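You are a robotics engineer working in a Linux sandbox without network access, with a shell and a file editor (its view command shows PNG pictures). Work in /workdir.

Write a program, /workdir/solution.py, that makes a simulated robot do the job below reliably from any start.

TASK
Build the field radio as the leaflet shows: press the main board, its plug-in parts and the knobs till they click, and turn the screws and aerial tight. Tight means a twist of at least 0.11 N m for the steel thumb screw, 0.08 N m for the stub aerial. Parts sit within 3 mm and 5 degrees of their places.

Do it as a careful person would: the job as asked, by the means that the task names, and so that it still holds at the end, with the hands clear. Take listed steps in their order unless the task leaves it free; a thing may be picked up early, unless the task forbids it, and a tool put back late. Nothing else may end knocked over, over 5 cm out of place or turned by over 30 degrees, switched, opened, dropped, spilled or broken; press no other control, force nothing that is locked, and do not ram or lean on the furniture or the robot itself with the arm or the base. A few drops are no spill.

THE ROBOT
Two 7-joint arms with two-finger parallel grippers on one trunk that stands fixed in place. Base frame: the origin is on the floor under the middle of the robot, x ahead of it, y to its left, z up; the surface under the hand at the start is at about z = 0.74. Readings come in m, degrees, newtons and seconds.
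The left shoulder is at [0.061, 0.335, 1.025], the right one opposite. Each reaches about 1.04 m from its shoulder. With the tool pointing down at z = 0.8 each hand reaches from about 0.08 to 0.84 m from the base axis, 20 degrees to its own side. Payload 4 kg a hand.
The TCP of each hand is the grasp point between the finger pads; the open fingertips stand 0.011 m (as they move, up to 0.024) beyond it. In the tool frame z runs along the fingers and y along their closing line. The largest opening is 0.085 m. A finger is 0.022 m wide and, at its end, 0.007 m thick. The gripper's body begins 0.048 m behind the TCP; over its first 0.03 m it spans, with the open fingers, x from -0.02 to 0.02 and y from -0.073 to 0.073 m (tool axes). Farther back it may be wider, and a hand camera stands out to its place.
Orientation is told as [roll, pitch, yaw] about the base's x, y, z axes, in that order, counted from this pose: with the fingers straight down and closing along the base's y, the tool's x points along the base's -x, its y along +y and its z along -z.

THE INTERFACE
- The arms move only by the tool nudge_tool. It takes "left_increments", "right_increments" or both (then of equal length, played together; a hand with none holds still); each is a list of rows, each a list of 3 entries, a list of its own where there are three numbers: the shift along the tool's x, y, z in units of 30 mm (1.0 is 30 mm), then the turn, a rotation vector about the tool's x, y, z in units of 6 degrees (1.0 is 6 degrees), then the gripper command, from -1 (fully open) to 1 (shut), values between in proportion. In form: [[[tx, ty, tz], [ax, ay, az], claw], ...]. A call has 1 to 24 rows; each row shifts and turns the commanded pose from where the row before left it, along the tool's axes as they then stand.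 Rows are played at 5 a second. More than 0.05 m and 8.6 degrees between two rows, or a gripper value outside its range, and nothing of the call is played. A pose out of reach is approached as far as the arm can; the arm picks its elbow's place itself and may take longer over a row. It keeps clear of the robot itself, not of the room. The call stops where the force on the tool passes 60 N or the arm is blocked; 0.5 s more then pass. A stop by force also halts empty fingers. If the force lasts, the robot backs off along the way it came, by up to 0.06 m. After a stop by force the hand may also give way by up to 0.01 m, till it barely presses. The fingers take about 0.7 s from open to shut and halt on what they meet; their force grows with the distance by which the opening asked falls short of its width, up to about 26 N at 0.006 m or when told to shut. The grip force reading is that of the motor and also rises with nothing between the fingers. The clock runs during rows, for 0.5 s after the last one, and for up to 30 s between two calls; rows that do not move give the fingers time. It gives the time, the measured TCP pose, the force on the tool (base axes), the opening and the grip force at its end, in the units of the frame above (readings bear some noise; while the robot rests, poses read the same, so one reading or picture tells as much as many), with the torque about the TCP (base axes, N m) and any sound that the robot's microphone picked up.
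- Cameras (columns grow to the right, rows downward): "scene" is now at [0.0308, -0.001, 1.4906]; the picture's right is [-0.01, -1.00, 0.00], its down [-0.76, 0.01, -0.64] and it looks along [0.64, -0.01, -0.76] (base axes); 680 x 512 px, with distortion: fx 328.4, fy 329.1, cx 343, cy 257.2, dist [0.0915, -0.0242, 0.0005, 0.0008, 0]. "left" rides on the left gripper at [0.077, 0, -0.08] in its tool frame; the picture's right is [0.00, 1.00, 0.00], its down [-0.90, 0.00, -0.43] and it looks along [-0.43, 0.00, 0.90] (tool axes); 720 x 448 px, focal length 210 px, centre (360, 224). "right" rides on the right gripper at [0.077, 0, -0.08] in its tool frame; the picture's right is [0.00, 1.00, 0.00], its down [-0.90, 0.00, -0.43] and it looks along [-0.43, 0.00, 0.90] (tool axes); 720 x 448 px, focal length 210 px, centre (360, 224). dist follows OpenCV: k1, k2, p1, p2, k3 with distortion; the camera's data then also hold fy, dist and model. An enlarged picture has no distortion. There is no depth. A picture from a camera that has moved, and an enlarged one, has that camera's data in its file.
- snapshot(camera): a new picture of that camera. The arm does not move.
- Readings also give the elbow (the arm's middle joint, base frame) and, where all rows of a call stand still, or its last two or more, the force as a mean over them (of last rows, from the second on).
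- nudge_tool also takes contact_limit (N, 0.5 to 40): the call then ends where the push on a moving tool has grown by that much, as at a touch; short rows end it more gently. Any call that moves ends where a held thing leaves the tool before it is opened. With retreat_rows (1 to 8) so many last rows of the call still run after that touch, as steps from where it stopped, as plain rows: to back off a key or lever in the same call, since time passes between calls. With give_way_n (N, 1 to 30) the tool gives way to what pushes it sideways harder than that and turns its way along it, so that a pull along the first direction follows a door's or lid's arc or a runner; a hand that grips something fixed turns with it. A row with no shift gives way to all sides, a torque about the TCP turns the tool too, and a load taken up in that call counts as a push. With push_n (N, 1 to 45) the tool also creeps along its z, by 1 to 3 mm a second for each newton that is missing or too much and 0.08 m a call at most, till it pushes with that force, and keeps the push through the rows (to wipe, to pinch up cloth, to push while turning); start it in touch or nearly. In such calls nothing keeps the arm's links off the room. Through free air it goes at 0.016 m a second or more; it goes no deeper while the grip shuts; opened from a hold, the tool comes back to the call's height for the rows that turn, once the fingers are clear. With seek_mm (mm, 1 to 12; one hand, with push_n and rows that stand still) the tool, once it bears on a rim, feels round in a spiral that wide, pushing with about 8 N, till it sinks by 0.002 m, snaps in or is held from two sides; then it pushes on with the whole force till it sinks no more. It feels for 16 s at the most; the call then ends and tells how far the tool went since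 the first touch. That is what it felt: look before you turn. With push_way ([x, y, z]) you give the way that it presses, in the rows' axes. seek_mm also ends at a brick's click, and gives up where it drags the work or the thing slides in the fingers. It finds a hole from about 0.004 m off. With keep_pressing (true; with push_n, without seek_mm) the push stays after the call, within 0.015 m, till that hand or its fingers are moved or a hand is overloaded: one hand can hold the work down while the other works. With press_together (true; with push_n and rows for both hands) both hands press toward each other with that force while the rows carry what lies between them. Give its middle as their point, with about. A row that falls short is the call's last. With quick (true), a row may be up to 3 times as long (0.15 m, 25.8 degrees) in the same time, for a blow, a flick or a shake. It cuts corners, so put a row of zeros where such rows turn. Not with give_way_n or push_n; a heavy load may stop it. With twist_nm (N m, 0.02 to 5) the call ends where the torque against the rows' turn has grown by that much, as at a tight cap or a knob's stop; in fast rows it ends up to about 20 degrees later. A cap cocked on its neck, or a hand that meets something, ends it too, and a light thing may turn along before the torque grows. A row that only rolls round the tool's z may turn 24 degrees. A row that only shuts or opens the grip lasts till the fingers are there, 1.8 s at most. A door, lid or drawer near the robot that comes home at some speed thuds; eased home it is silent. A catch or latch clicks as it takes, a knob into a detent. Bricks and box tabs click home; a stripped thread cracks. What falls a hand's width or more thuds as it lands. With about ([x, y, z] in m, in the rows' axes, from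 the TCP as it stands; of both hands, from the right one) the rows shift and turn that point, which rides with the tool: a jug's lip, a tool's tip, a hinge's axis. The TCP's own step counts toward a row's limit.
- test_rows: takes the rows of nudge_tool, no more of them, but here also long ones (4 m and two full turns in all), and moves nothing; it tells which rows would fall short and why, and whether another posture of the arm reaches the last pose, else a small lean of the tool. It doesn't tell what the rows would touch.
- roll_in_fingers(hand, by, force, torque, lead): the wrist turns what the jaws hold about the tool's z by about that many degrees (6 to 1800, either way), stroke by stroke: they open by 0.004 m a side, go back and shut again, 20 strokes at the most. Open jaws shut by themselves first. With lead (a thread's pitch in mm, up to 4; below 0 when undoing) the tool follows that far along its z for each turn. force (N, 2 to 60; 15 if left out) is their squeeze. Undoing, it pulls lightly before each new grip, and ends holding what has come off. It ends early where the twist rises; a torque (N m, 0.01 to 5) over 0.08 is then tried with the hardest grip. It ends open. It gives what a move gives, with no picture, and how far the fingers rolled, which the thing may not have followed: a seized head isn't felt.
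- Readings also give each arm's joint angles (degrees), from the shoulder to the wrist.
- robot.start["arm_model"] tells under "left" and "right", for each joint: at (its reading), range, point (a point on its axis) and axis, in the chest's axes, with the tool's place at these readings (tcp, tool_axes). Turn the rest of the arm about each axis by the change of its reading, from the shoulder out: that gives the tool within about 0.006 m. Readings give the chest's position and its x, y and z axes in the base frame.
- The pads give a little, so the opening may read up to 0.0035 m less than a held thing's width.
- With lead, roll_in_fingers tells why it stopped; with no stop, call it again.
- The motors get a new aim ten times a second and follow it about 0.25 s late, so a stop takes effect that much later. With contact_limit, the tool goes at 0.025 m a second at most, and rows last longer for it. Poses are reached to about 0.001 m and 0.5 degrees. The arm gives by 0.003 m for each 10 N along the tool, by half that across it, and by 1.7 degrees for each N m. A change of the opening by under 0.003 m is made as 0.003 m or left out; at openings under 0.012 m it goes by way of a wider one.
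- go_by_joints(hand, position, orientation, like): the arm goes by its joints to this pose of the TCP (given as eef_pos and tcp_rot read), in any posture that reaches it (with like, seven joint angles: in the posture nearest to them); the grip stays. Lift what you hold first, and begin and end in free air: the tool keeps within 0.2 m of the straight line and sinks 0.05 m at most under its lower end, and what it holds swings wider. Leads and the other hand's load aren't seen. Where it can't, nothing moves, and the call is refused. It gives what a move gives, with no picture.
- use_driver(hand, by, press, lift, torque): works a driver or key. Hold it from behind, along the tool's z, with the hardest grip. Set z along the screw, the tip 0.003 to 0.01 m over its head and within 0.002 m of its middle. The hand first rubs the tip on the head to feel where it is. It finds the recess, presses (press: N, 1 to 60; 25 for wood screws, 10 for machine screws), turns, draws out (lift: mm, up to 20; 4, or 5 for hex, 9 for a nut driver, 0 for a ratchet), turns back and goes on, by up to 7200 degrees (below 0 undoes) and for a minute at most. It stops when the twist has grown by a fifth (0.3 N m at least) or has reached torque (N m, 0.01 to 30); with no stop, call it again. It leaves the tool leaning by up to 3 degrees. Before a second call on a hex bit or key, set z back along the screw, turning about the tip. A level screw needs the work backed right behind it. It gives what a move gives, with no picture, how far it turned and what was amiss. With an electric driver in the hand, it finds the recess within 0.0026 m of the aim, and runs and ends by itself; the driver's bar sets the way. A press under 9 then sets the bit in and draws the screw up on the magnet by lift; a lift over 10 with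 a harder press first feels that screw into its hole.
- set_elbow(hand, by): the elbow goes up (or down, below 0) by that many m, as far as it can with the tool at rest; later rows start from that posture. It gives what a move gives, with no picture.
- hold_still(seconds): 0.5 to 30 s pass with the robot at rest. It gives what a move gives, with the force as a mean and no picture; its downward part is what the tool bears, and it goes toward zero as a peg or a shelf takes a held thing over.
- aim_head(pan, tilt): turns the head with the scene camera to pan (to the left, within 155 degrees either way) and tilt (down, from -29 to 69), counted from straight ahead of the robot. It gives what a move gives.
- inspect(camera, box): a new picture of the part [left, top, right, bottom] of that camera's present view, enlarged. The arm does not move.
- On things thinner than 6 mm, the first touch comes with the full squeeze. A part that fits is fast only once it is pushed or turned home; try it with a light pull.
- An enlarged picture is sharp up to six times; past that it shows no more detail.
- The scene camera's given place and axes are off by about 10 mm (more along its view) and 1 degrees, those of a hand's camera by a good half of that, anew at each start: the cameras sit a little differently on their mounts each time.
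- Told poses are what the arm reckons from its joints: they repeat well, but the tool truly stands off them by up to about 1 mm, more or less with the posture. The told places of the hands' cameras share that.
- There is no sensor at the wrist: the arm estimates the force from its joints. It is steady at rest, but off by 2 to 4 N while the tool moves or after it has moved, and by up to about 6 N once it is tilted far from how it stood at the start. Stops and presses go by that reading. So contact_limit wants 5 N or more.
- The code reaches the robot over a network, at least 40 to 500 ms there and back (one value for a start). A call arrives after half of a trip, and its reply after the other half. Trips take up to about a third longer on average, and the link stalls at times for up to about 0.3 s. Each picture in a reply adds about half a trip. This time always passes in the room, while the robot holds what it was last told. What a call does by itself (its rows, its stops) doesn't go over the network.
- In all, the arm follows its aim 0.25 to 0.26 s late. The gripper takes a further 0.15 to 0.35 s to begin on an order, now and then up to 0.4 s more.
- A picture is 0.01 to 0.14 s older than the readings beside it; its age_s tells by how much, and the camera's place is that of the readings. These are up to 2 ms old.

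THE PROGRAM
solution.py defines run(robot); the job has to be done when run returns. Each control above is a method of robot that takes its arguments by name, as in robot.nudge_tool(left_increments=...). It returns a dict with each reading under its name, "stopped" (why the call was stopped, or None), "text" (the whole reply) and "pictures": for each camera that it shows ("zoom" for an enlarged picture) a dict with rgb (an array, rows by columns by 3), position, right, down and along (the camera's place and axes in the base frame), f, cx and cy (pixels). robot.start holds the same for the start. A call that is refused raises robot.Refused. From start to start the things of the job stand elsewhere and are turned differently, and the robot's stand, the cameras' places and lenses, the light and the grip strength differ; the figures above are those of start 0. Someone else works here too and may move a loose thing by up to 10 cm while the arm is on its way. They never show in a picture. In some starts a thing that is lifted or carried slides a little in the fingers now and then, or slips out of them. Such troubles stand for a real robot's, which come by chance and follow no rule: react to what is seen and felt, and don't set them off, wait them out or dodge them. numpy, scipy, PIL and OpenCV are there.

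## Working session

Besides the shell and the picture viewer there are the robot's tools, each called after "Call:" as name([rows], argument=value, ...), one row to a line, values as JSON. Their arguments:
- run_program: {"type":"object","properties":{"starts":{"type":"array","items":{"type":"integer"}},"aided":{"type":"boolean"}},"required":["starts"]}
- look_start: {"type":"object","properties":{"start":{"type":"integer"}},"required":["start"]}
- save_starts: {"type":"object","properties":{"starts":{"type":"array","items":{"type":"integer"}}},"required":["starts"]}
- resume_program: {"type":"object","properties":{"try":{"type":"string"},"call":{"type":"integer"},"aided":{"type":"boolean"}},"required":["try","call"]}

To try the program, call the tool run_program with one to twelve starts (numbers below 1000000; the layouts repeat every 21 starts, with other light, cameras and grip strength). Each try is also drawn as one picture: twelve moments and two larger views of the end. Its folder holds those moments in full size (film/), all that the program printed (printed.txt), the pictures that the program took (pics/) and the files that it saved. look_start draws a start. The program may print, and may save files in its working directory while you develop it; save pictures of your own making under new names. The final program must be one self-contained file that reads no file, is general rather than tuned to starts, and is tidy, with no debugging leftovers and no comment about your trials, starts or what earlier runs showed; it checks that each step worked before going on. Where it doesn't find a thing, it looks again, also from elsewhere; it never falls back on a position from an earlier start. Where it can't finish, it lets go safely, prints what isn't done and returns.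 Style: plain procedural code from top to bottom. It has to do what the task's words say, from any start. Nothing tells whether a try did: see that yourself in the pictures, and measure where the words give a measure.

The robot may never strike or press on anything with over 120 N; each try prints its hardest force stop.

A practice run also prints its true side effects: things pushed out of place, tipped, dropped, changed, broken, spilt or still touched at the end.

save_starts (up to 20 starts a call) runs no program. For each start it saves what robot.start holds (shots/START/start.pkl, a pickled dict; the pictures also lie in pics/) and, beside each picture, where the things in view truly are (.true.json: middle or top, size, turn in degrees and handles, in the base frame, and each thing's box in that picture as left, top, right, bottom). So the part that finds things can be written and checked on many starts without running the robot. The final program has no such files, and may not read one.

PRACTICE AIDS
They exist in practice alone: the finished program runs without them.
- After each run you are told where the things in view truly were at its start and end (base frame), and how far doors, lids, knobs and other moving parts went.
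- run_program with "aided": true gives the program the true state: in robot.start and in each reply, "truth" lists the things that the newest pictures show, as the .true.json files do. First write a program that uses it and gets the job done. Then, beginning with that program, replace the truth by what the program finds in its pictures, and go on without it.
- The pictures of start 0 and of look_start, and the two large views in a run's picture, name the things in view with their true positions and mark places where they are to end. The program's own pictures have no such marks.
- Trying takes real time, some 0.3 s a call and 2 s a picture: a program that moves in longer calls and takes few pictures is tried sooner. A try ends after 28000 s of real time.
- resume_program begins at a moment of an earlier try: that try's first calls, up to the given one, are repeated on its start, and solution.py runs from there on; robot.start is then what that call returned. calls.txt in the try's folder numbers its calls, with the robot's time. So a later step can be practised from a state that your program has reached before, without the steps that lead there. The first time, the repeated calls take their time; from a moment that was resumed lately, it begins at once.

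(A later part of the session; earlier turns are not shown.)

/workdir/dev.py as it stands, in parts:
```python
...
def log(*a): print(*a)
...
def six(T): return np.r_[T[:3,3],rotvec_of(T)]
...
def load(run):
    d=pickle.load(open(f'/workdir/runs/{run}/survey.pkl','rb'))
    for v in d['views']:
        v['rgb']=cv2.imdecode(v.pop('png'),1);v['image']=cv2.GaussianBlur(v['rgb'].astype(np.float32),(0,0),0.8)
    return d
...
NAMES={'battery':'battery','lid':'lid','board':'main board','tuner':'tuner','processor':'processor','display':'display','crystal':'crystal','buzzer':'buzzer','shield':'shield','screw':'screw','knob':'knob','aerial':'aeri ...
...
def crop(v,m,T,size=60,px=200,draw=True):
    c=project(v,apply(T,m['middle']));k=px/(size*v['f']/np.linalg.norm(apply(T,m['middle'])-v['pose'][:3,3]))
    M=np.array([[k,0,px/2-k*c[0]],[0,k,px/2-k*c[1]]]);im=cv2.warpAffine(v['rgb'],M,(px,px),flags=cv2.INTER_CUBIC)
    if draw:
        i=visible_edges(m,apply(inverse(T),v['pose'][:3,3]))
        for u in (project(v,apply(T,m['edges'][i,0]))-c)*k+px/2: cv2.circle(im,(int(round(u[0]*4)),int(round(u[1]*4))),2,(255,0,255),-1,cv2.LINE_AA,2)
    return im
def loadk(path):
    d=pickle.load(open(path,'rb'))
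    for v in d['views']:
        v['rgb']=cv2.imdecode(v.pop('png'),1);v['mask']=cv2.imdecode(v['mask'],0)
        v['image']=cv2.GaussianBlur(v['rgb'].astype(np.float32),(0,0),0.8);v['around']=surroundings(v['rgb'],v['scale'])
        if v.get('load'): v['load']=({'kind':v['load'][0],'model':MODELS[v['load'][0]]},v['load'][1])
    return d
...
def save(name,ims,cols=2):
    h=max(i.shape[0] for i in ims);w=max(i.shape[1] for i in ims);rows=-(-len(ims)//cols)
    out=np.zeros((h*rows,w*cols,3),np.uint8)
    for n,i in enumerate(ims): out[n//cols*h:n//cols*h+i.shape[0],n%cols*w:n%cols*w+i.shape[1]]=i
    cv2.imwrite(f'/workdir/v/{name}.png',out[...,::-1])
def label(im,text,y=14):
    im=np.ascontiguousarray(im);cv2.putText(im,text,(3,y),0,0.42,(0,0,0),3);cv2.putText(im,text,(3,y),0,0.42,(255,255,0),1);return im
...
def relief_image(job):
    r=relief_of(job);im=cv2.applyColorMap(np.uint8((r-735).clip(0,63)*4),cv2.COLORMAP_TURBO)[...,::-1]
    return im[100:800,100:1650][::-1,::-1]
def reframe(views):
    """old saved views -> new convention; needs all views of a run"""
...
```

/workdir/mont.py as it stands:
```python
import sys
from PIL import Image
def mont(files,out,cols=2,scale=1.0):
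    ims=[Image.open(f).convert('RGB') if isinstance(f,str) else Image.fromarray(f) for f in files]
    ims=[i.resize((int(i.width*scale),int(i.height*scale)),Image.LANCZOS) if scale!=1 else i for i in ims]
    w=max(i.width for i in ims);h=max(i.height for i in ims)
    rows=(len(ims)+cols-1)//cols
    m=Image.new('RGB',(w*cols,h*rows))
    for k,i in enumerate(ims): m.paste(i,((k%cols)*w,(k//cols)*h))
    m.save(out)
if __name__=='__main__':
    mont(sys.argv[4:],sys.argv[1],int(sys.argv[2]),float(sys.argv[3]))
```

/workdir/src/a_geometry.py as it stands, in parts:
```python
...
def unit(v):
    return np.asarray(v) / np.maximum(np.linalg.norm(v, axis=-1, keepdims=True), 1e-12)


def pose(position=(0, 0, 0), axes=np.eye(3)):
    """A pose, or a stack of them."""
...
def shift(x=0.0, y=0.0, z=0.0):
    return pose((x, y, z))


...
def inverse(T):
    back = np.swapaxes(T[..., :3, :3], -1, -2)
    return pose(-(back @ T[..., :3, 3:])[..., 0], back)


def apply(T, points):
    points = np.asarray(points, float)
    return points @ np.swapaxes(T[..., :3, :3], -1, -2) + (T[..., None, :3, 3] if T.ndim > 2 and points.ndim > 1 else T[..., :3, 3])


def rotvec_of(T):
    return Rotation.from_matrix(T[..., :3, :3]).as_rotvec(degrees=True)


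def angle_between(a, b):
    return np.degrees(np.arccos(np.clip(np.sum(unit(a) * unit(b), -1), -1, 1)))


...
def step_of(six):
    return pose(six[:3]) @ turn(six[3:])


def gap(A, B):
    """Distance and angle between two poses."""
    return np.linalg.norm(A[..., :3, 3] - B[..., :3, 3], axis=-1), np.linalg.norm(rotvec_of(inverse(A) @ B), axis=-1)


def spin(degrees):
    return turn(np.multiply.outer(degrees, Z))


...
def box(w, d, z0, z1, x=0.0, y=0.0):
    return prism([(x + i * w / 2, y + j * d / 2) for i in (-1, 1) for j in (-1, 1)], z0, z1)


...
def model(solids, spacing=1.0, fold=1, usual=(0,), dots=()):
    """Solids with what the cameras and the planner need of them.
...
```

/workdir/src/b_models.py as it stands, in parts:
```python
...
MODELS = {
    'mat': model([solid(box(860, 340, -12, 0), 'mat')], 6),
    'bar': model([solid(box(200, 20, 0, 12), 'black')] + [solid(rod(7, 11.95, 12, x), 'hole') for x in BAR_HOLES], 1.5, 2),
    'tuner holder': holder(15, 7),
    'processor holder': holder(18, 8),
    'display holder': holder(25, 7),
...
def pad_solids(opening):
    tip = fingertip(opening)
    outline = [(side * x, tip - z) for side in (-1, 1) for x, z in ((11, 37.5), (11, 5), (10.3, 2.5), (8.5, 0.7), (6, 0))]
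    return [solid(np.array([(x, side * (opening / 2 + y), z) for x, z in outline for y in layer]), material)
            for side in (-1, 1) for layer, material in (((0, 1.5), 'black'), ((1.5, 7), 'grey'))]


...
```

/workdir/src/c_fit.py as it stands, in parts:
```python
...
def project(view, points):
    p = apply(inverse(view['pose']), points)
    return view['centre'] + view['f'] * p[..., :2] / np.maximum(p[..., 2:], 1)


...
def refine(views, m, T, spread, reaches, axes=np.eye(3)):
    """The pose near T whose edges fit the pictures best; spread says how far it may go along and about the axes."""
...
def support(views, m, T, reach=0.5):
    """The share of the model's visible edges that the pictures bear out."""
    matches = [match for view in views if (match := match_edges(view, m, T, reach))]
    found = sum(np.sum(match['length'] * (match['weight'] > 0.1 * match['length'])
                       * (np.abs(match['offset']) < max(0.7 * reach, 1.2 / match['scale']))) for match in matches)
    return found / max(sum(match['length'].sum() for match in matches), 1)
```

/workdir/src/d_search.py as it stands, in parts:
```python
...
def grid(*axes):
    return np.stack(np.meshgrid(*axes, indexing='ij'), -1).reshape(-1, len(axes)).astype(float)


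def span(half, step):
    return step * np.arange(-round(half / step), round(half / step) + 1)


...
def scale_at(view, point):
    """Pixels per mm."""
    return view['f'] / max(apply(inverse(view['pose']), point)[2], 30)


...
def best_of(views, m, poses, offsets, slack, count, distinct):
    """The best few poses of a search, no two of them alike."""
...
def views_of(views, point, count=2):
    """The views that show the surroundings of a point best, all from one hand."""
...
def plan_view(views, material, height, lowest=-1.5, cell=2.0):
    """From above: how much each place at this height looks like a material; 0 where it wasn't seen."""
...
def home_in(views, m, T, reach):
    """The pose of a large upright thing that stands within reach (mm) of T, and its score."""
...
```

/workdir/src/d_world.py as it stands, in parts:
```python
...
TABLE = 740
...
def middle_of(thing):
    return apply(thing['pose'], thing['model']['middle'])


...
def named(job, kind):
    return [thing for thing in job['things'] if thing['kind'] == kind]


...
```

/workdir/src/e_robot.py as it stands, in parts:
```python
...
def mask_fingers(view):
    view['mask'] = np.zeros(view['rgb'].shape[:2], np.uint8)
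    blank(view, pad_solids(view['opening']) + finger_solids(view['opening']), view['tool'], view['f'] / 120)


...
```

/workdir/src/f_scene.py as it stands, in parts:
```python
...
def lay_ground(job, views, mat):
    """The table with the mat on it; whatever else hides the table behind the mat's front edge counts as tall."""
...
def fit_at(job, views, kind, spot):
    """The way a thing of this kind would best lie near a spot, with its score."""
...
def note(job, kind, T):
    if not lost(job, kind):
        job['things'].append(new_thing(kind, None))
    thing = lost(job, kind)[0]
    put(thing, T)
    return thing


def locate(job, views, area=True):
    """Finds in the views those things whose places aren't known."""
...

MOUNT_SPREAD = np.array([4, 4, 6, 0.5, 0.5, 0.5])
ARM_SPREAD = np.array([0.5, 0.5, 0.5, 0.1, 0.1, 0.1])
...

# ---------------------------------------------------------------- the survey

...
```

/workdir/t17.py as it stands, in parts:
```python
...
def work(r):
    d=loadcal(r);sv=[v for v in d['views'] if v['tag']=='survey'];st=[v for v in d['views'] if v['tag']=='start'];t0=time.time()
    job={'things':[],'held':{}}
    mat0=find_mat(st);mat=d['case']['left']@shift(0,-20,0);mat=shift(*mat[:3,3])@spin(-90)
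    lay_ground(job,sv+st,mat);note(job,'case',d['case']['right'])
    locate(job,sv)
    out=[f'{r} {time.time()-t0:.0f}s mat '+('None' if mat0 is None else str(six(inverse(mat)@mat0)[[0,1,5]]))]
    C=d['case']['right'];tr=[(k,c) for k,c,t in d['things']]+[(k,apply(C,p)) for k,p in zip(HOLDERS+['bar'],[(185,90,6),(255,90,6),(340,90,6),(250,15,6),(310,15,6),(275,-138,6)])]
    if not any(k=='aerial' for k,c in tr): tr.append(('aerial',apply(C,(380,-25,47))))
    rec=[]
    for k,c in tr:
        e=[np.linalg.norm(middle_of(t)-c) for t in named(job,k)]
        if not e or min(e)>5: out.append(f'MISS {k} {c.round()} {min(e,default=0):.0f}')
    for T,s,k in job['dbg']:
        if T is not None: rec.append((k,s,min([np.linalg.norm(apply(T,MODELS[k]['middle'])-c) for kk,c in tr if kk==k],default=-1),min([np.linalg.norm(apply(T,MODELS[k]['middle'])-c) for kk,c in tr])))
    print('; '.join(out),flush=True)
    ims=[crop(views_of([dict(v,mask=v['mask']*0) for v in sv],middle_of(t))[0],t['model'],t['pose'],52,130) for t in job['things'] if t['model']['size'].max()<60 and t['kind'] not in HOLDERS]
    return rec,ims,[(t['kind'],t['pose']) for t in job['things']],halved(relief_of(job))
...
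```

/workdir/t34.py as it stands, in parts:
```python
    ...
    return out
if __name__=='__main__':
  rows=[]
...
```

View /workdir/v/a.png

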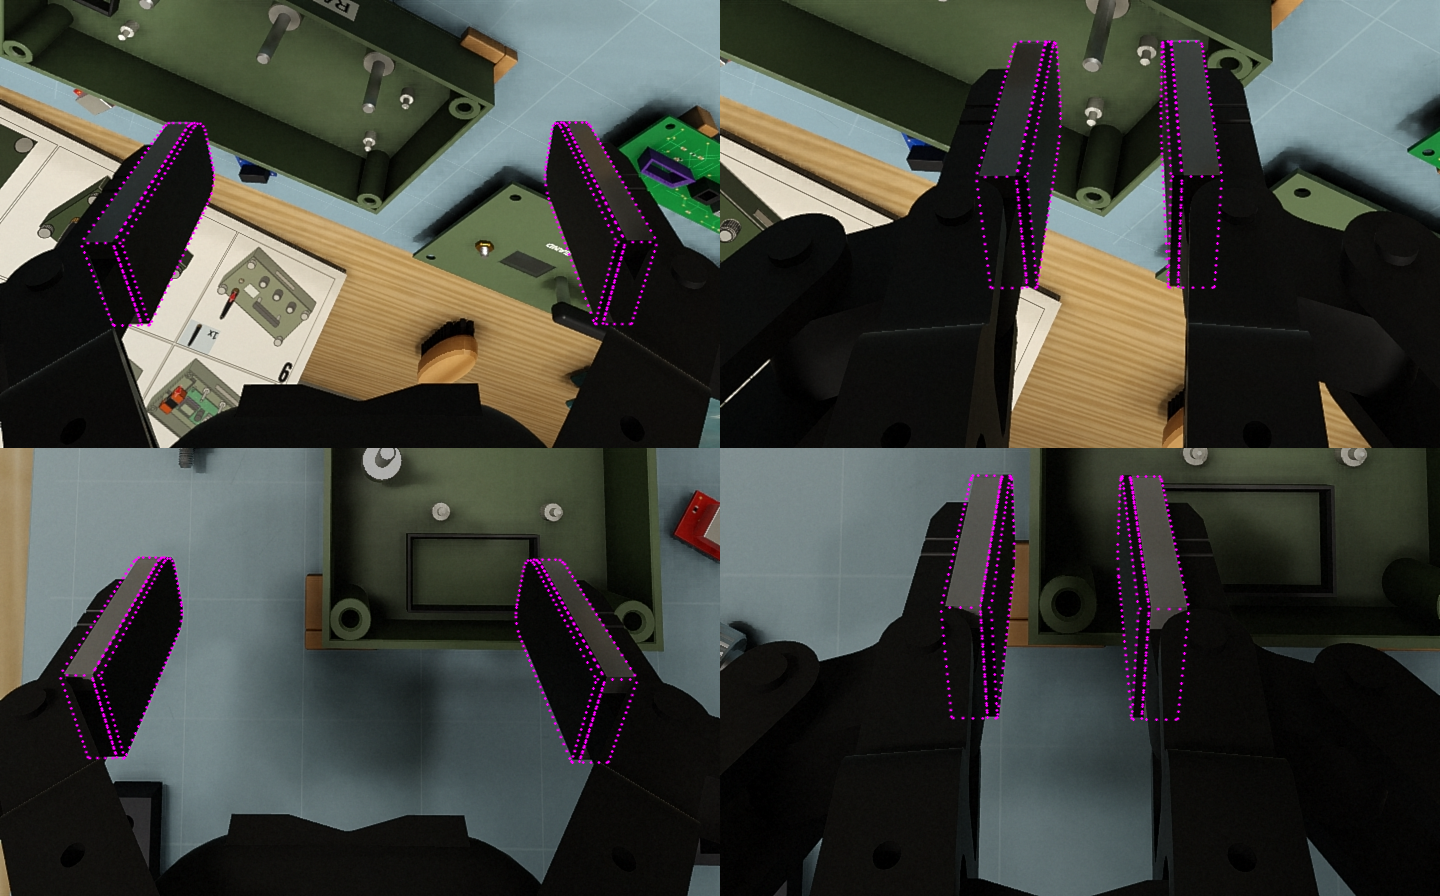

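```bash
cd /workdir && export OMP_NUM_THREADS=1 OPENBLAS_NUM_THREADS=1 && python - <<'E'
s=open('src/c_fit.py').read()
s+='''

def best_fit(views, m, starts, spread, reaches=(1.2, 0.8, 0.5, 0.4)):
    """Of the fits from these poses, that which the pictures bear out best."""
    return max((refine(views, m, T, spread, reaches) for T in starts), key=lambda T: support(views, m, T, 0.4))


def settle(views, m, T, spread):
    """Shakes a fit loose from edges that it has caught by mistake."""
    jolts = np.r_[np.eye(6), -np.eye(6)] * np.minimum(spread, (1.2, 1.2, 2, 1, 1, 1))
    jolts = jolts[np.abs(jolts).max(1) > 0.35]
    for _ in range(2):
        frame = pose(apply(T, m['middle']))
        rivals = np.array([frame @ step_of(jolt) @ inverse(frame) @ T for jolt in jolts])
        fit = best_fit(views, m, [T, *rivals], spread, (0.8, 0.5, 0.4))
        T, moved = fit, gap(fit, T)[0]
        if moved < 0.3:
            break
    return T
'''
open('src/c_fit.py','w').write(s)
s=open('src/f_scene.py').read()
a=s.index('MOUNT_SPREAD =');b=s.index('# ---------------------------------------------------------------- the survey')
s=s[:a]+'''MOUNT_SPREAD = np.array([4, 4, 7, 0.5, 0.5, 0.5])
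ARM_SPREAD = np.array([0.3, 0.3, 0.3, 0.05, 0.05, 0.05])
CASE_POINTS = box(200, 100, 3, 36)
PAD_POINTS = box(22, 85, -20, 8)


def remounted(view, error):
    return {**view, 'pose': view['tool'] @ MOUNT @ error}


def sighting(view, T, points):
    """Where a view shows these points of a fitted model, and how finely."""
    return project(view, apply(T, points)), scale_at(view, T[:3, 3])


def mount_from(views, sightings, case, fingers=None):
    """The camera's mounting error and the case's pose that agree best with the sightings of the case and the pads."""
    def misfit(x):
        error, T, slips = step_of(x[:6]), case @ step_of(x[6:12]), x[12:].reshape(-1, 6)
        parts = [x[:6] / MOUNT_SPREAD, [(T[2, 3] - TABLE - 12) / 3], T[:2, 2] / 0.002, np.ravel(slips / ARM_SPREAD)]
        for view, slip, (uv, scale) in zip(views, slips, sightings):
            truly = remounted({**view, 'tool': view['tool'] @ step_of(slip)}, error)
            parts.append(np.ravel(project(truly, apply(T, CASE_POINTS)) - uv) / scale / 0.25)
        if fingers:
            view, (uv, scale) = fingers
            parts.append(np.ravel(project(remounted(view, error), apply(view['tool'], PAD_POINTS)) - uv) / scale / 0.2)
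        return np.concatenate(parts)

    x = least_squares(misfit, np.zeros(12 + 6 * len(views)), loss='soft_l1').x
    return step_of(x[:6]), case @ step_of(x[6:12])


def fit_pads(view):
    view = {**view, 'mask': np.zeros_like(view['mask'])}
    pads, tool = model(pad_solids(view['opening'])), view['tool']
    ray = unit(tool[:3, 3] - view['pose'][:3, 3])
    poses = (pose(np.outer(span(4.5, 0.75), ray))[:, None] @ tool @ spin(span(1.5, 0.5))).reshape(-1, 4, 4)
    rough = best_of([view], pads, poses, grid(span(4, 0.5), span(4, 0.5), [0]) @ view['pose'][:3, :3].T, 0.4, 5, 0.8)
    return view, sighting(view, best_fit([view], pads, [tool, *rough], (1, 1, 1, 0.5, 0.5, 0.5), (0.6, 0.4, 0.4)), PAD_POINTS)


def calibrate(views, fingers, case):
    """The mounting error of a hand's camera and the pose of the case, from views of the case and one of the open pads."""
    m, spread = MODELS['case'], (2, 2, 3, 1, 1, 1)
    fits = [settle([view], m, home_in([view], m, case, 28)[0], spread) for view in views]
    sightings = [sighting(view, T, CASE_POINTS) for view, T in zip(views, fits)]
    error, case = mount_from(views, sightings, case)
    for _ in range(2):
        pads = fit_pads(remounted(fingers, error))
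        moved = [remounted(view, error) for view in views]
        fits = [best_fit([new], m, [case, new['pose'] @ inverse(old['pose']) @ T], spread) for old, new, T in zip(views, moved, fits)]
        views = moved
        error, case = mount_from(views, [sighting(view, T, CASE_POINTS) for view, T in zip(views, fits)], case, pads)
    log('calibrated', [round(support([remounted(view, error)], m, case, 0.4), 2) for view in views], [round(support([view], m, T, 0.4), 2) for view, T in zip(views, fits)]) #dev
    return error, case


'''+s[b:]
open('src/f_scene.py','w').write(s)
E
cat > t40.py <<'E'
from dev import *
import time
ref=pickle.load(open('ref.pkl','rb'))
def report(tag,E,C,Er,Cr,t0):
    D=MOUNT@E@inverse(MOUNT@Er)
    print(tag,'tip',apply(D,(0,0,24))-(0,0,24),'far',apply(D,(0,0,90))-(0,0,90),'rot',rotvec_of(D),'case',six(C).round(1),f'{time.time()-t0:.0f}s',flush=True)
def work(st):
    ds=[loadk(f) for f in sorted(glob.glob(f'runs/012_start{st}/k/00[0-6]*')) if 'close' not in f]
    reframe(sum([d['views'] for d in ds],[]))
    for d in ds:
        if 'error' not in d: continue
        V=d['views'];h=V[0]['hand'];t0=time.time()
        for v in V: mask_fingers(v)
        E,C=calibrate(V[:-1],V[-1],d['case']@shift(5,-4,6));report(f'012 {st} {h}',E,C,*ref[f'start{st}',h],t0)
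    rng=np.random.default_rng(st)
    for f in sorted(glob.glob(f'runs/013_start{st}/k/*')):
        d=loadk(f);V=reframe(d['views']);h=V[0]['hand']
        for v in V: mask_fingers(v)
        M=[v for v in V if v['tag']=='moved'];P=[v for v in V if v['tag']=='pads'][0]
        for _ in range(2):
            t0=time.time();E,C=calibrate([M[rng.integers(0,4)],M[rng.integers(5,9)],M[-1-rng.integers(0,4)]],P,d['case']@shift(5,-4,6));report(f'013 {st} {h}',E,C,*ref[f'start{st}',h],t0)
if __name__=='__main__':
    from multiprocessing import Pool
    Pool(2).map(work,(4,5,9,13),1)
E
time python t40.py
```

```text
calibrated [np.float64(0.68), np.float64(0.75), np.float64(0.74)] [np.float64(0.66), np.float64(0.76), np.float64(0.81)]
012 4 left tip [-0.35  0.05  0.19] far [-0.37  0.02  0.19] rot [ 0.03 -0.02 -0.15] case [705.4  69.7 752.4   0.2  -0.1 -90. ] 5s
calibrated [np.float64(0.67), np.float64(0.72), np.float64(0.77)] [np.float64(0.66), np.float64(0.8), np.float64(0.84)]
012 5 left tip [-0.39 -0.08  0.12] far [-0.43 -0.08  0.12] rot [-0.   -0.03  0.14] case [705.1 119.8 751.6   0.1  -0.2 -90.1] 6s
calibrated [np.float64(0.64), np.float64(0.78), np.float64(0.79)] [np.float64(0.61), np.float64(0.78), np.float64(0.79)]
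012 4 right tip [-0.05  0.13 -0.12] far [-0.09  0.07 -0.12] rot [ 0.05 -0.03  0.05] case [705.2  69.4 751.9   0.1  -0.1 -90.1] 4s
calibrated [np.float64(0.68), np.float64(0.83), np.float64(0.8)] [np.float64(0.68), np.float64(0.81), np.float64(0.79)]
012 5 right tip [-0.22 -0.16 -0.14] far [-0.11 -0.12 -0.14] rot [-0.03  0.09  0.21] case [705.3 119.7 752.1   0.1  -0.2 -90.2] 5s
calibrated [np.float64(0.78), np.float64(0.78), np.float64(0.79)] [np.float64(0.82), np.float64(0.82), np.float64(0.82)]
013 4 left tip [-0.33  0.08  0.19] far [-0.2   0.    0.19] rot [ 0.07  0.12 -0.08] case [705.   69.8 752.    0.1  -0.  -90.1] 4s
calibrated [np.float64(0.71), np.float64(0.8), np.float64(0.65)] [np.float64(0.73), np.float64(0.79), np.float64(0.7)]
013 5 left tip [-0.35 -0.06  0.1 ] far [-0.19  0.03  0.1 ] rot [-0.08  0.14  0.07] case [704.9 119.9 751.8   0.1  -0.3 -90.1] 5s
calibrated [np.float64(0.78), np.float64(0.78), np.float64(0.79)] [np.float64(0.82), np.float64(0.82), np.float64(0.82)]
013 4 left tip [-0.33  0.08  0.19] far [-0.2   0.    0.19] rot [ 0.07  0.12 -0.08] case [705.   69.8 752.    0.1  -0.  -90.1] 4s
calibrated [np.float64(0.75), np.float64(0.8), np.float64(0.61)] [np.float64(0.77), np.float64(0.8), np.float64(0.76)]
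013 5 left tip [-0.4  -0.09  0.09] far [-0.38 -0.08  0.09] rot [-0.01  0.01  0.1 ] case [704.7 120.  751.8  -0.   -0.1 -90.1] 5s
calibrated [np.float64(0.69), np.float64(0.8), np.float64(0.68)] [np.float64(0.76), np.float64(0.84), np.float64(0.65)]
013 4 right tip [-0.03  0.16 -0.04] far [ 0.18  0.1  -0.04] rot [0.05 0.18 0.  ] case [705.3  69.5 752.1   0.2  -0.1 -90.1] 4s
calibrated [np.float64(0.83), np.float64(0.74), np.float64(0.66)] [np.float64(0.83), np.float64(0.75), np.float64(0.67)]
013 5 right tip [-0.24 -0.17 -0.09] far [-0.1  -0.04 -0.09] rot [-0.11  0.13  0.08] case [705.3 119.6 752.    0.1  -0.2 -90. ] 5s
calibrated [np.float64(0.84), np.float64(0.7), np.float64(0.69)] [np.float64(0.87), np.float64(0.68), np.float64(0.65)]
013 4 right tip [-0.06  0.17 -0.1 ] far [-0.03  0.08 -0.1 ] rot [0.08 0.03 0.09] case [705.4  69.5 752.4   0.4  -0.3 -90.1] 5s
calibrated [np.float64(0.86), np.float64(0.74), np.float64(0.71)] [np.float64(0.85), np.float64(0.75), np.float64(0.7)]
013 5 right tip [-0.21 -0.17 -0.13] far [-0.09 -0.07 -0.13] rot [-0.09  0.11  0.15] case [705.4 119.6 752.3   0.2  -0.3 -90.1] 4s
calibrated [np.float64(0.63), np.float64(0.79), np.float64(0.81)] [np.float64(0.69), np.float64(0.76), np.float64(0.83)]
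012 9 left tip [-0.32  0.23  0.11] far [-0.28  0.19  0.11] rot [ 0.03  0.04 -0.01] case [705.1  20.  752.2   0.2  -0.2 -90.1] 4s
calibrated [np.float64(0.61), np.float64(0.8), np.float64(0.76)] [np.float64(0.65), np.float64(0.79), np.float64(0.77)]
012 9 right tip [-0.46  0.22  0.17] far [-0.27  0.19  0.17] rot [ 0.02  0.17 -0.13] case [704.3  21.2 752.    0.1  -0.  -89.7] 4s
calibrated [np.float64(0.57), np.float64(0.68), np.float64(0.83)] [np.float64(0.65), np.float64(0.81), np.float64(0.85)]
012 13 left tip [-0.23 -0.05 -0.16] far [-0.19  0.1  -0.16] rot [-0.13  0.03 -0.08] case [705.2  69.4 752.3   0.   -0.1 -90. ] 5s
calibrated [np.float64(0.57), np.float64(0.76), np.float64(0.8)] [np.float64(0.65), np.float64(0.81), np.float64(0.79)]
012 13 right tip [-0.24 -0.   -0.17] far [-0.22 -0.09 -0.17] rot [0.08 0.01 0.14] case [704.8  69.6 751.7  -0.   -0.2 -90.1] 5s
calibrated [np.float64(0.69), np.float64(0.75), np.float64(0.83)] [np.float64(0.72), np.float64(0.74), np.float64(0.83)]
013 9 left tip [-0.26  0.19  0.18] far [-0.14  0.23  0.18] rot [-0.04  0.11 -0.02] case [704.9  20.2 752.    0.1  -0.1 -90. ] 5s
calibrated [np.float64(0.68), np.float64(0.67), np.float64(0.79)] [np.float64(0.82), np.float64(0.79), np.float64(0.81)]
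013 13 left tip [-0.25 -0.01 -0.16] far [-0.18  0.05 -0.16] rot [-0.05  0.06  0.1 ] case [705.   69.2 751.9   0.2  -0.2 -90.1] 4s
calibrated [np.float64(0.73), np.float64(0.76), np.float64(0.71)] [np.float64(0.76), np.float64(0.84), np.float64(0.69)]
013 9 left tip [-0.29  0.18  0.21] far [-0.06  0.19  0.21] rot [-0.01  0.2  -0.18] case [705.   20.3 751.9   0.2  -0.1 -89.9] 5s
calibrated [np.float64(0.81), np.float64(0.75), np.float64(0.81)] [np.float64(0.82), np.float64(0.75), np.float64(0.81)]
013 13 left tip [-0.23  0.   -0.16] far [-0.1   0.06 -0.16] rot [-0.05  0.11  0.14] case [705.   69.1 752.2   0.1  -0.2 -90.2] 4s
calibrated [np.float64(0.68), np.float64(0.72), np.float64(0.79)] [np.float64(0.75), np.float64(0.75), np.float64(0.82)]
013 9 right tip [-0.58  0.03  0.2 ] far [-0.43 -0.23  0.2 ] rot [ 0.23  0.13 -0.08] case [703.9  21.  752.1   0.1   0.1 -89.8] 5s
calibrated [np.float64(0.72), np.float64(0.9), np.float64(0.83)] [np.float64(0.74), np.float64(0.88), np.float64(0.81)]
013 13 right tip [-0.25  0.07 -0.11] far [-0.15  0.15 -0.11] rot [-0.07  0.09 -0.06] case [704.6  69.6 752.2  -0.1  -0.1 -90. ] 4s
calibrated [np.float64(0.54), np.float64(0.76), np.float64(0.66)] [np.float64(0.75), np.float64(0.71), np.float64(0.79)]
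013 9 right tip [-0.57  0.06  0.2 ] far [-0.43 -0.1   0.2 ] rot [ 0.14  0.12 -0.08] case [704.   21.  751.9   0.1   0.1 -89.8] 5s
calibrated [np.float64(0.76), np.float64(0.68), np.float64(0.76)] [np.float64(0.77), np.float64(0.81), np.float64(0.7)]
013 13 right tip [-0.19  0.05 -0.12] far [-0.15  0.02 -0.12] rot [ 0.03  0.03 -0.14] case [704.5  69.8 752.   -0.1  -0.1 -89.9] 4s
real	0m59.877s
user	1m56.023s
sys	0m1.137s
```

```bash
cd /workdir && export OMP_NUM_THREADS=1 OPENBLAS_NUM_THREADS=1 && cat > t41.py <<'E'
from dev import *
import time,sys
ref=pickle.load(open('ref.pkl','rb'))
def survey012(st):
    ds=[loadk(f) for f in sorted(glob.glob(f'runs/012_start{st}/k/00[0-6]*')) if 'close' not in f]
    reframe(sum([d['views'] for d in ds],[]));d=ds[-1]
    for v in d['views']: v['pose']=v['tool']@MOUNT@ref[f'start{st}',v['hand']][0];mask_fingers(v)
    return d,ref[f'start{st}','left'][1]
def work(st):
    d,C=survey012(st);V=d['views'];t0=time.time()
    job={'things':[],'held':{}}
    lay_ground(job,V,d['mat']);note(job,'case',C)
    locate(job,V[4:])
    tr=[(k,np.array(t['centre'])*1000) for t in d['truth'].values() for k,n in NAMES.items() if n in t['name']]
    print(st,f'{time.time()-t0:.0f}s',len(job['things']),[(k,c.round().tolist(),round(min([np.linalg.norm(middle_of(t)-c) for t in named(job,k)],default=99))) for k,c in tr if min([np.linalg.norm(middle_of(t)-c) for t in named(job,k)],default=99)>3])
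    print('   ',[(k,round(s),apply(T,MODELS[k]['middle']).round().tolist()) for T,s,k in job['dbg'] if k in('board','lid') and T is not None][:8])
    print('   ',[(t['kind'],round(t.get('score',0))) for t in job['things']])
    return relief_image(job),V[4+4]['rgb']
if __name__=='__main__':
    from multiprocessing import Pool
    r=Pool(2).map(work,(4,5,9,13),1);save('a',[cv2.resize(x[0],None,fx=.6,fy=.6) for x in r])
E
time python t41.py
```

```text
4 47s 24 [('screw', [846.0, -333.0, 762.0], 3)]
    [('lid', 593, [770.0, 349.0, 783.0]), ('lid', 99, [946.0, 26.0, 769.0]), ('board', 248, [645.0, 344.0, 771.0]), ('board', -130, [699.0, 276.0, 770.0]), ('board', 248, [645.0, 344.0, 771.0]), ('board', -130, [699.0, 276.0, 770.0])]
    [('case', 0), ('lid', 593), ('bar', 333), ('tuner', 169), ('display', 211), ('processor', 135), ('display holder', 181), ('processor holder', 166), ('crystal holder', 160), ('tuner holder', 158), ('buzzer holder', 132), ('knob', 158), ('knob', 144), ('knob', 137), ('aerial', 155), ('crystal', 94), ('shield', 215), ('screw', 136), ('screw', 128), ('screw', 111), ('screw', 82), ('board', 248), ('battery', 108), ('buzzer', 55)]
5 39s 24 [('crystal', [501.0, -186.0, 749.0], 595)]
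    [('lid', 684, [770.0, 400.0, 783.0]), ('lid', 28, [925.0, -100.0, 782.0]), ('board', 277, [645.0, 395.0, 771.0]), ('board', 277, [645.0, 395.0, 771.0])]
    [('case', 0), ('lid', 684), ('bar', 274), ('display', 260), ('tuner', 131), ('processor', 182), ('battery', 191), ('display holder', 177), ('crystal holder', 157), ('processor holder', 156), ('tuner holder', 146), ('buzzer holder', 134), ('knob', 154), ('knob', 153), ('knob', 142), ('buzzer', 102), ('aerial', 157), ('screw', 129), ('screw', 126), ('shield', 181), ('crystal', 73), ('screw', 112), ('screw', 94), ('board', 277)]
13 33s 24 [('crystal', [552.0, 69.0, 758.0], 3)]
    [('lid', 608, [770.0, 349.0, 783.0]), ('lid', 38, [943.0, 40.0, 771.0]), ('board', 206, [646.0, 345.0, 773.0]), ('board', -86, [714.0, 284.0, 762.0]), ('board', 206, [646.0, 345.0, 773.0]), ('board', -86, [714.0, 284.0, 762.0])]
    [('case', 0), ('lid', 608), ('bar', 390), ('battery', 238), ('processor', 213), ('display', 192), ('tuner', 122), ('display holder', 184), ('processor holder', 162), ('crystal holder', 160), ('tuner holder', 155), ('buzzer holder', 137), ('knob', 150), ('aerial', 153), ('knob', 132), ('buzzer', 91), ('knob', 114), ('crystal', 103), ('screw', 149), ('screw', 131), ('screw', 127), ('screw', 123), ('shield', 173), ('board', 206)]multiprocessing.pool.RemoteTraceback: 
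"""
Traceback (most recent call last):
  File "/workdir/t41.py", line 12, in work
    lay_ground(job,V,d['mat']);note(job,'case',C)
                     ~^^^^^^^
KeyError: 'mat'
"""

The above exception was the direct cause of the following exception:

Traceback (most recent call last):
  File "/workdir/t41.py", line 21, in <module>
    r=Pool(2).map(work,(4,5,9,13),1);save('a',[cv2.resize(x[0],None,fx=.6,fy=.6) for x in r])
KeyError: 'mat'

real	1m14.755s
user	2m0.644s
sys	0m1.306s
```

View /workdir/v/a.png

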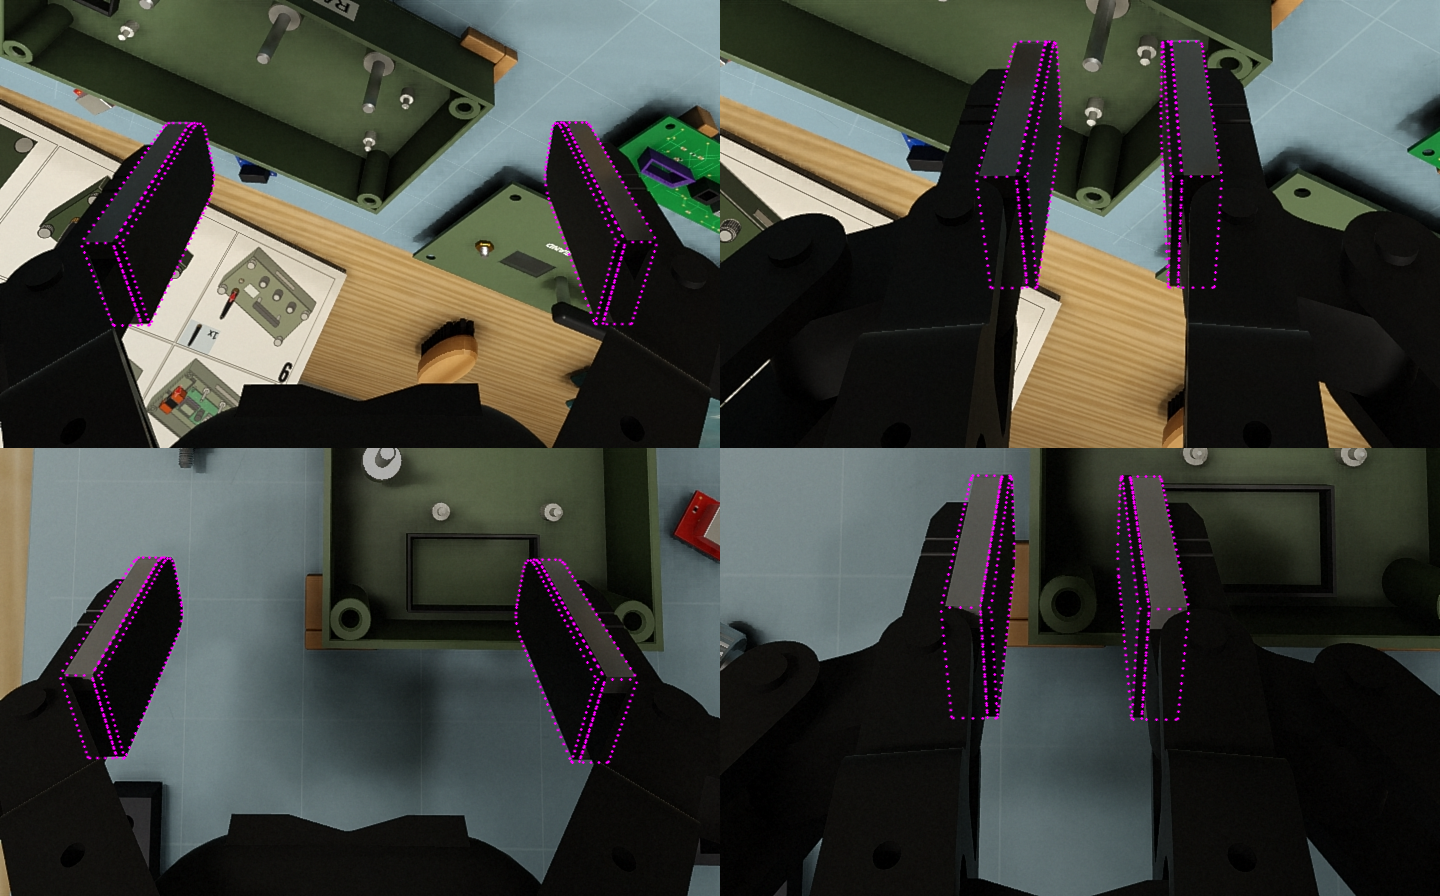

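```bash
cd /workdir && export OMP_NUM_THREADS=1 OPENBLAS_NUM_THREADS=1 && sed -i 's/k\/00\[0-6\]\*.)) if .close. not in f\]/k\/00[0-9]*'"'"')) if re.search("find_case|calibrate|survey",f)]/' t41.py && cat > t42.py <<'E'
from t41 import *
d,C=survey012(5);V=d['views']
job={'things':[],'held':{}}
lay_ground(job,V,d['mat']);note(job,'case',C)
locate(job,V[4:])
for T,s,k in job['dbg']:
    if k=='crystal' and T is not None: print(round(s),apply(T,MODELS[k]['middle']).round(),round(float(angle_between(T[:3,2],Z))))
p=np.array([501,-186,749.]);ims=[]
T0=named(job,'crystal')[0]['pose']
for v in V[4:]: mask_fingers(v)
T,s=fit_at(job,V[4:],'crystal',p);print(s,six(T))
for TT in (T,T0):
  for v in views_of(V[4:],TT[:3,3],2): ims+= [crop(v,MODELS['crystal'],TT,70,300,False),crop(v,MODELS['crystal'],TT,70,300)]
save('a',ims,4)
pl=np.mean([plan_view(V[4:],n,760,0) for n in ('metal','corners')],0)
save('b',[cv2.resize(cv2.applyColorMap(np.uint8(pl.clip(0,1.5)*170),cv2.COLORMAP_TURBO)[...,::-1][80:360,150:700][::-1,::-1],None,fx=2,fy=2)],1)
E
python t42.py
```

```text
22 [ 833. -248.  765.] 59
62 [557.  -4. 771.] 64
53 [518. -41. 767.] 88
63 [585.  93. 766.] 76
40 [ 464. -225.  755.] 38
73 [476. 408. 759.] 73
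16 [ 716. -317.  752.] 97
5 [644. 393. 772.] 29
-17 [644. 456. 763.] 58
-8 [657. 458. 768.] 18
18 [ 500. -185.  748.] 58
18.52315375629277 [ 504.98 -180.77  744.53   54.18  -17.87  -31.84]
```

View /workdir/v/a.png

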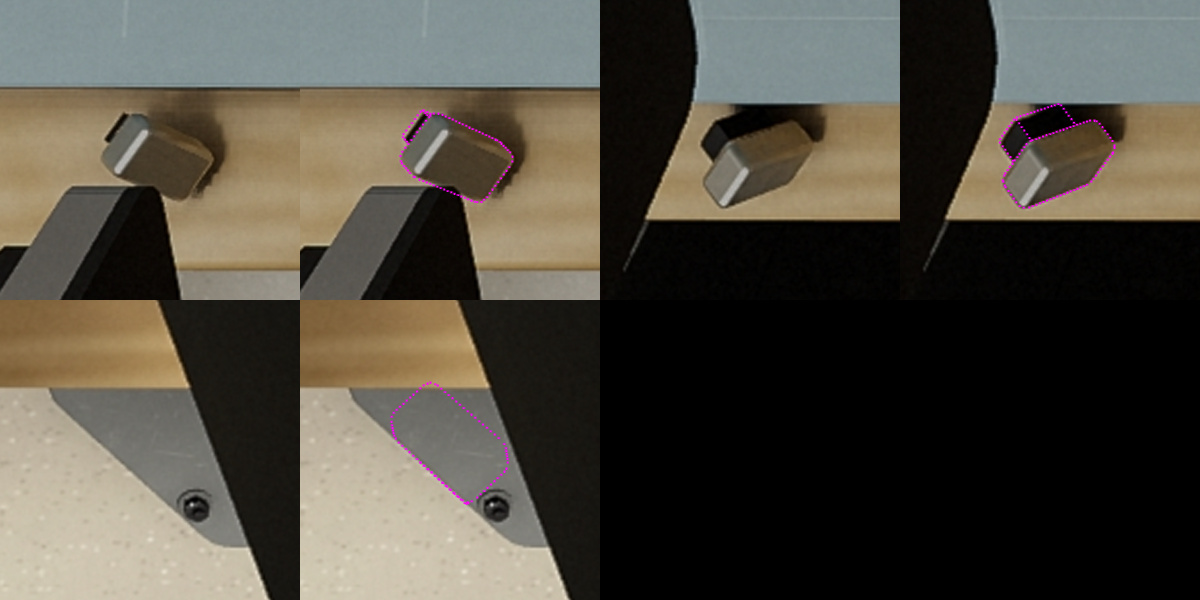

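View /workdir/v/b.png

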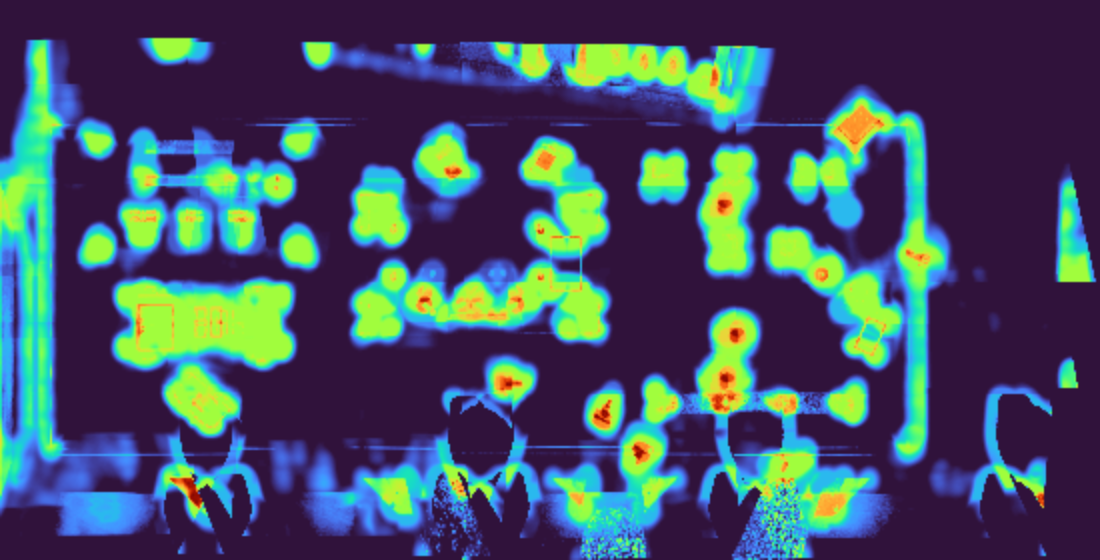

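```bash
cd /workdir && export OMP_NUM_THREADS=1 OPENBLAS_NUM_THREADS=1 && ls runs/012_start4/k | tr '\n' ' '; cat > t43.py <<'E'
from dev import *
ims=[]
for f in sum([sorted(glob.glob(f'runs/012_start[45]/k/*close_{k}*'))[:2] for k in ('battery','display','crystal')],[]):
    d=loadk(f)
    for v in d['views']:
        t=[(t.get('yaw'),t.get('tilt')) for t in d['truth'].values() if d['kind'] in t['name']]
        ims.append(label(crop(v,MODELS[d['kind']],d['T'],62,380,False),f"{f[9:15]} {t} fit {six(d['T'])[3:].round()}"))
save('a',ims,4)
E
python t43.py; ls v pics | head -60
```

```text
0000_find_case_.pkl 0014_calibrate_.pkl 0048_calibrate_.pkl 0069_survey_.pkl 0077_close_board.pkl 0084_held_board.pkl 0090_radio_case.pkl 0093_radio_case.pkl 0094_held_board.pkl 0113_close_display.pkl 0120_held_display.pkl 0124_held_display.pkl 0140_close_display.pkl 0147_held_display.pkl 0153_radio_board.pkl 0156_radio_board.pkl 0157_held_display.pkl 0176_close_tuner.pkl 0186_held_tuner.pkl 0191_held_tuner.pkl 0205_close_tuner.pkl 0212_held_tuner.pkl 0218_radio_board.pkl 0221_radio_board.pkl 0222_held_tuner.pkl 0241_close_battery.pkl 0248_held_battery.pkl 0251_held_battery.pkl 0263_close_battery.pkl 0270_held_battery.pkl 0273_held_battery.pkl 0285_close_battery.pkl 0292_held_battery.pkl 0298_radio_case.pkl 0301_radio_case.pkl 0302_held_battery.pkl 0324_close_shield.pkl 0331_held_shield.pkl 0334_held_shield.pkl 0346_close_shield.pkl 0353_held_shield.pkl 0359_radio_board.pkl 0362_radio_board.pkl 0363_held_shield.pkl pics:

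v:
a.png
b.png
c.png
d.png
left0.png
left1.png
left2.png
right0.png
```

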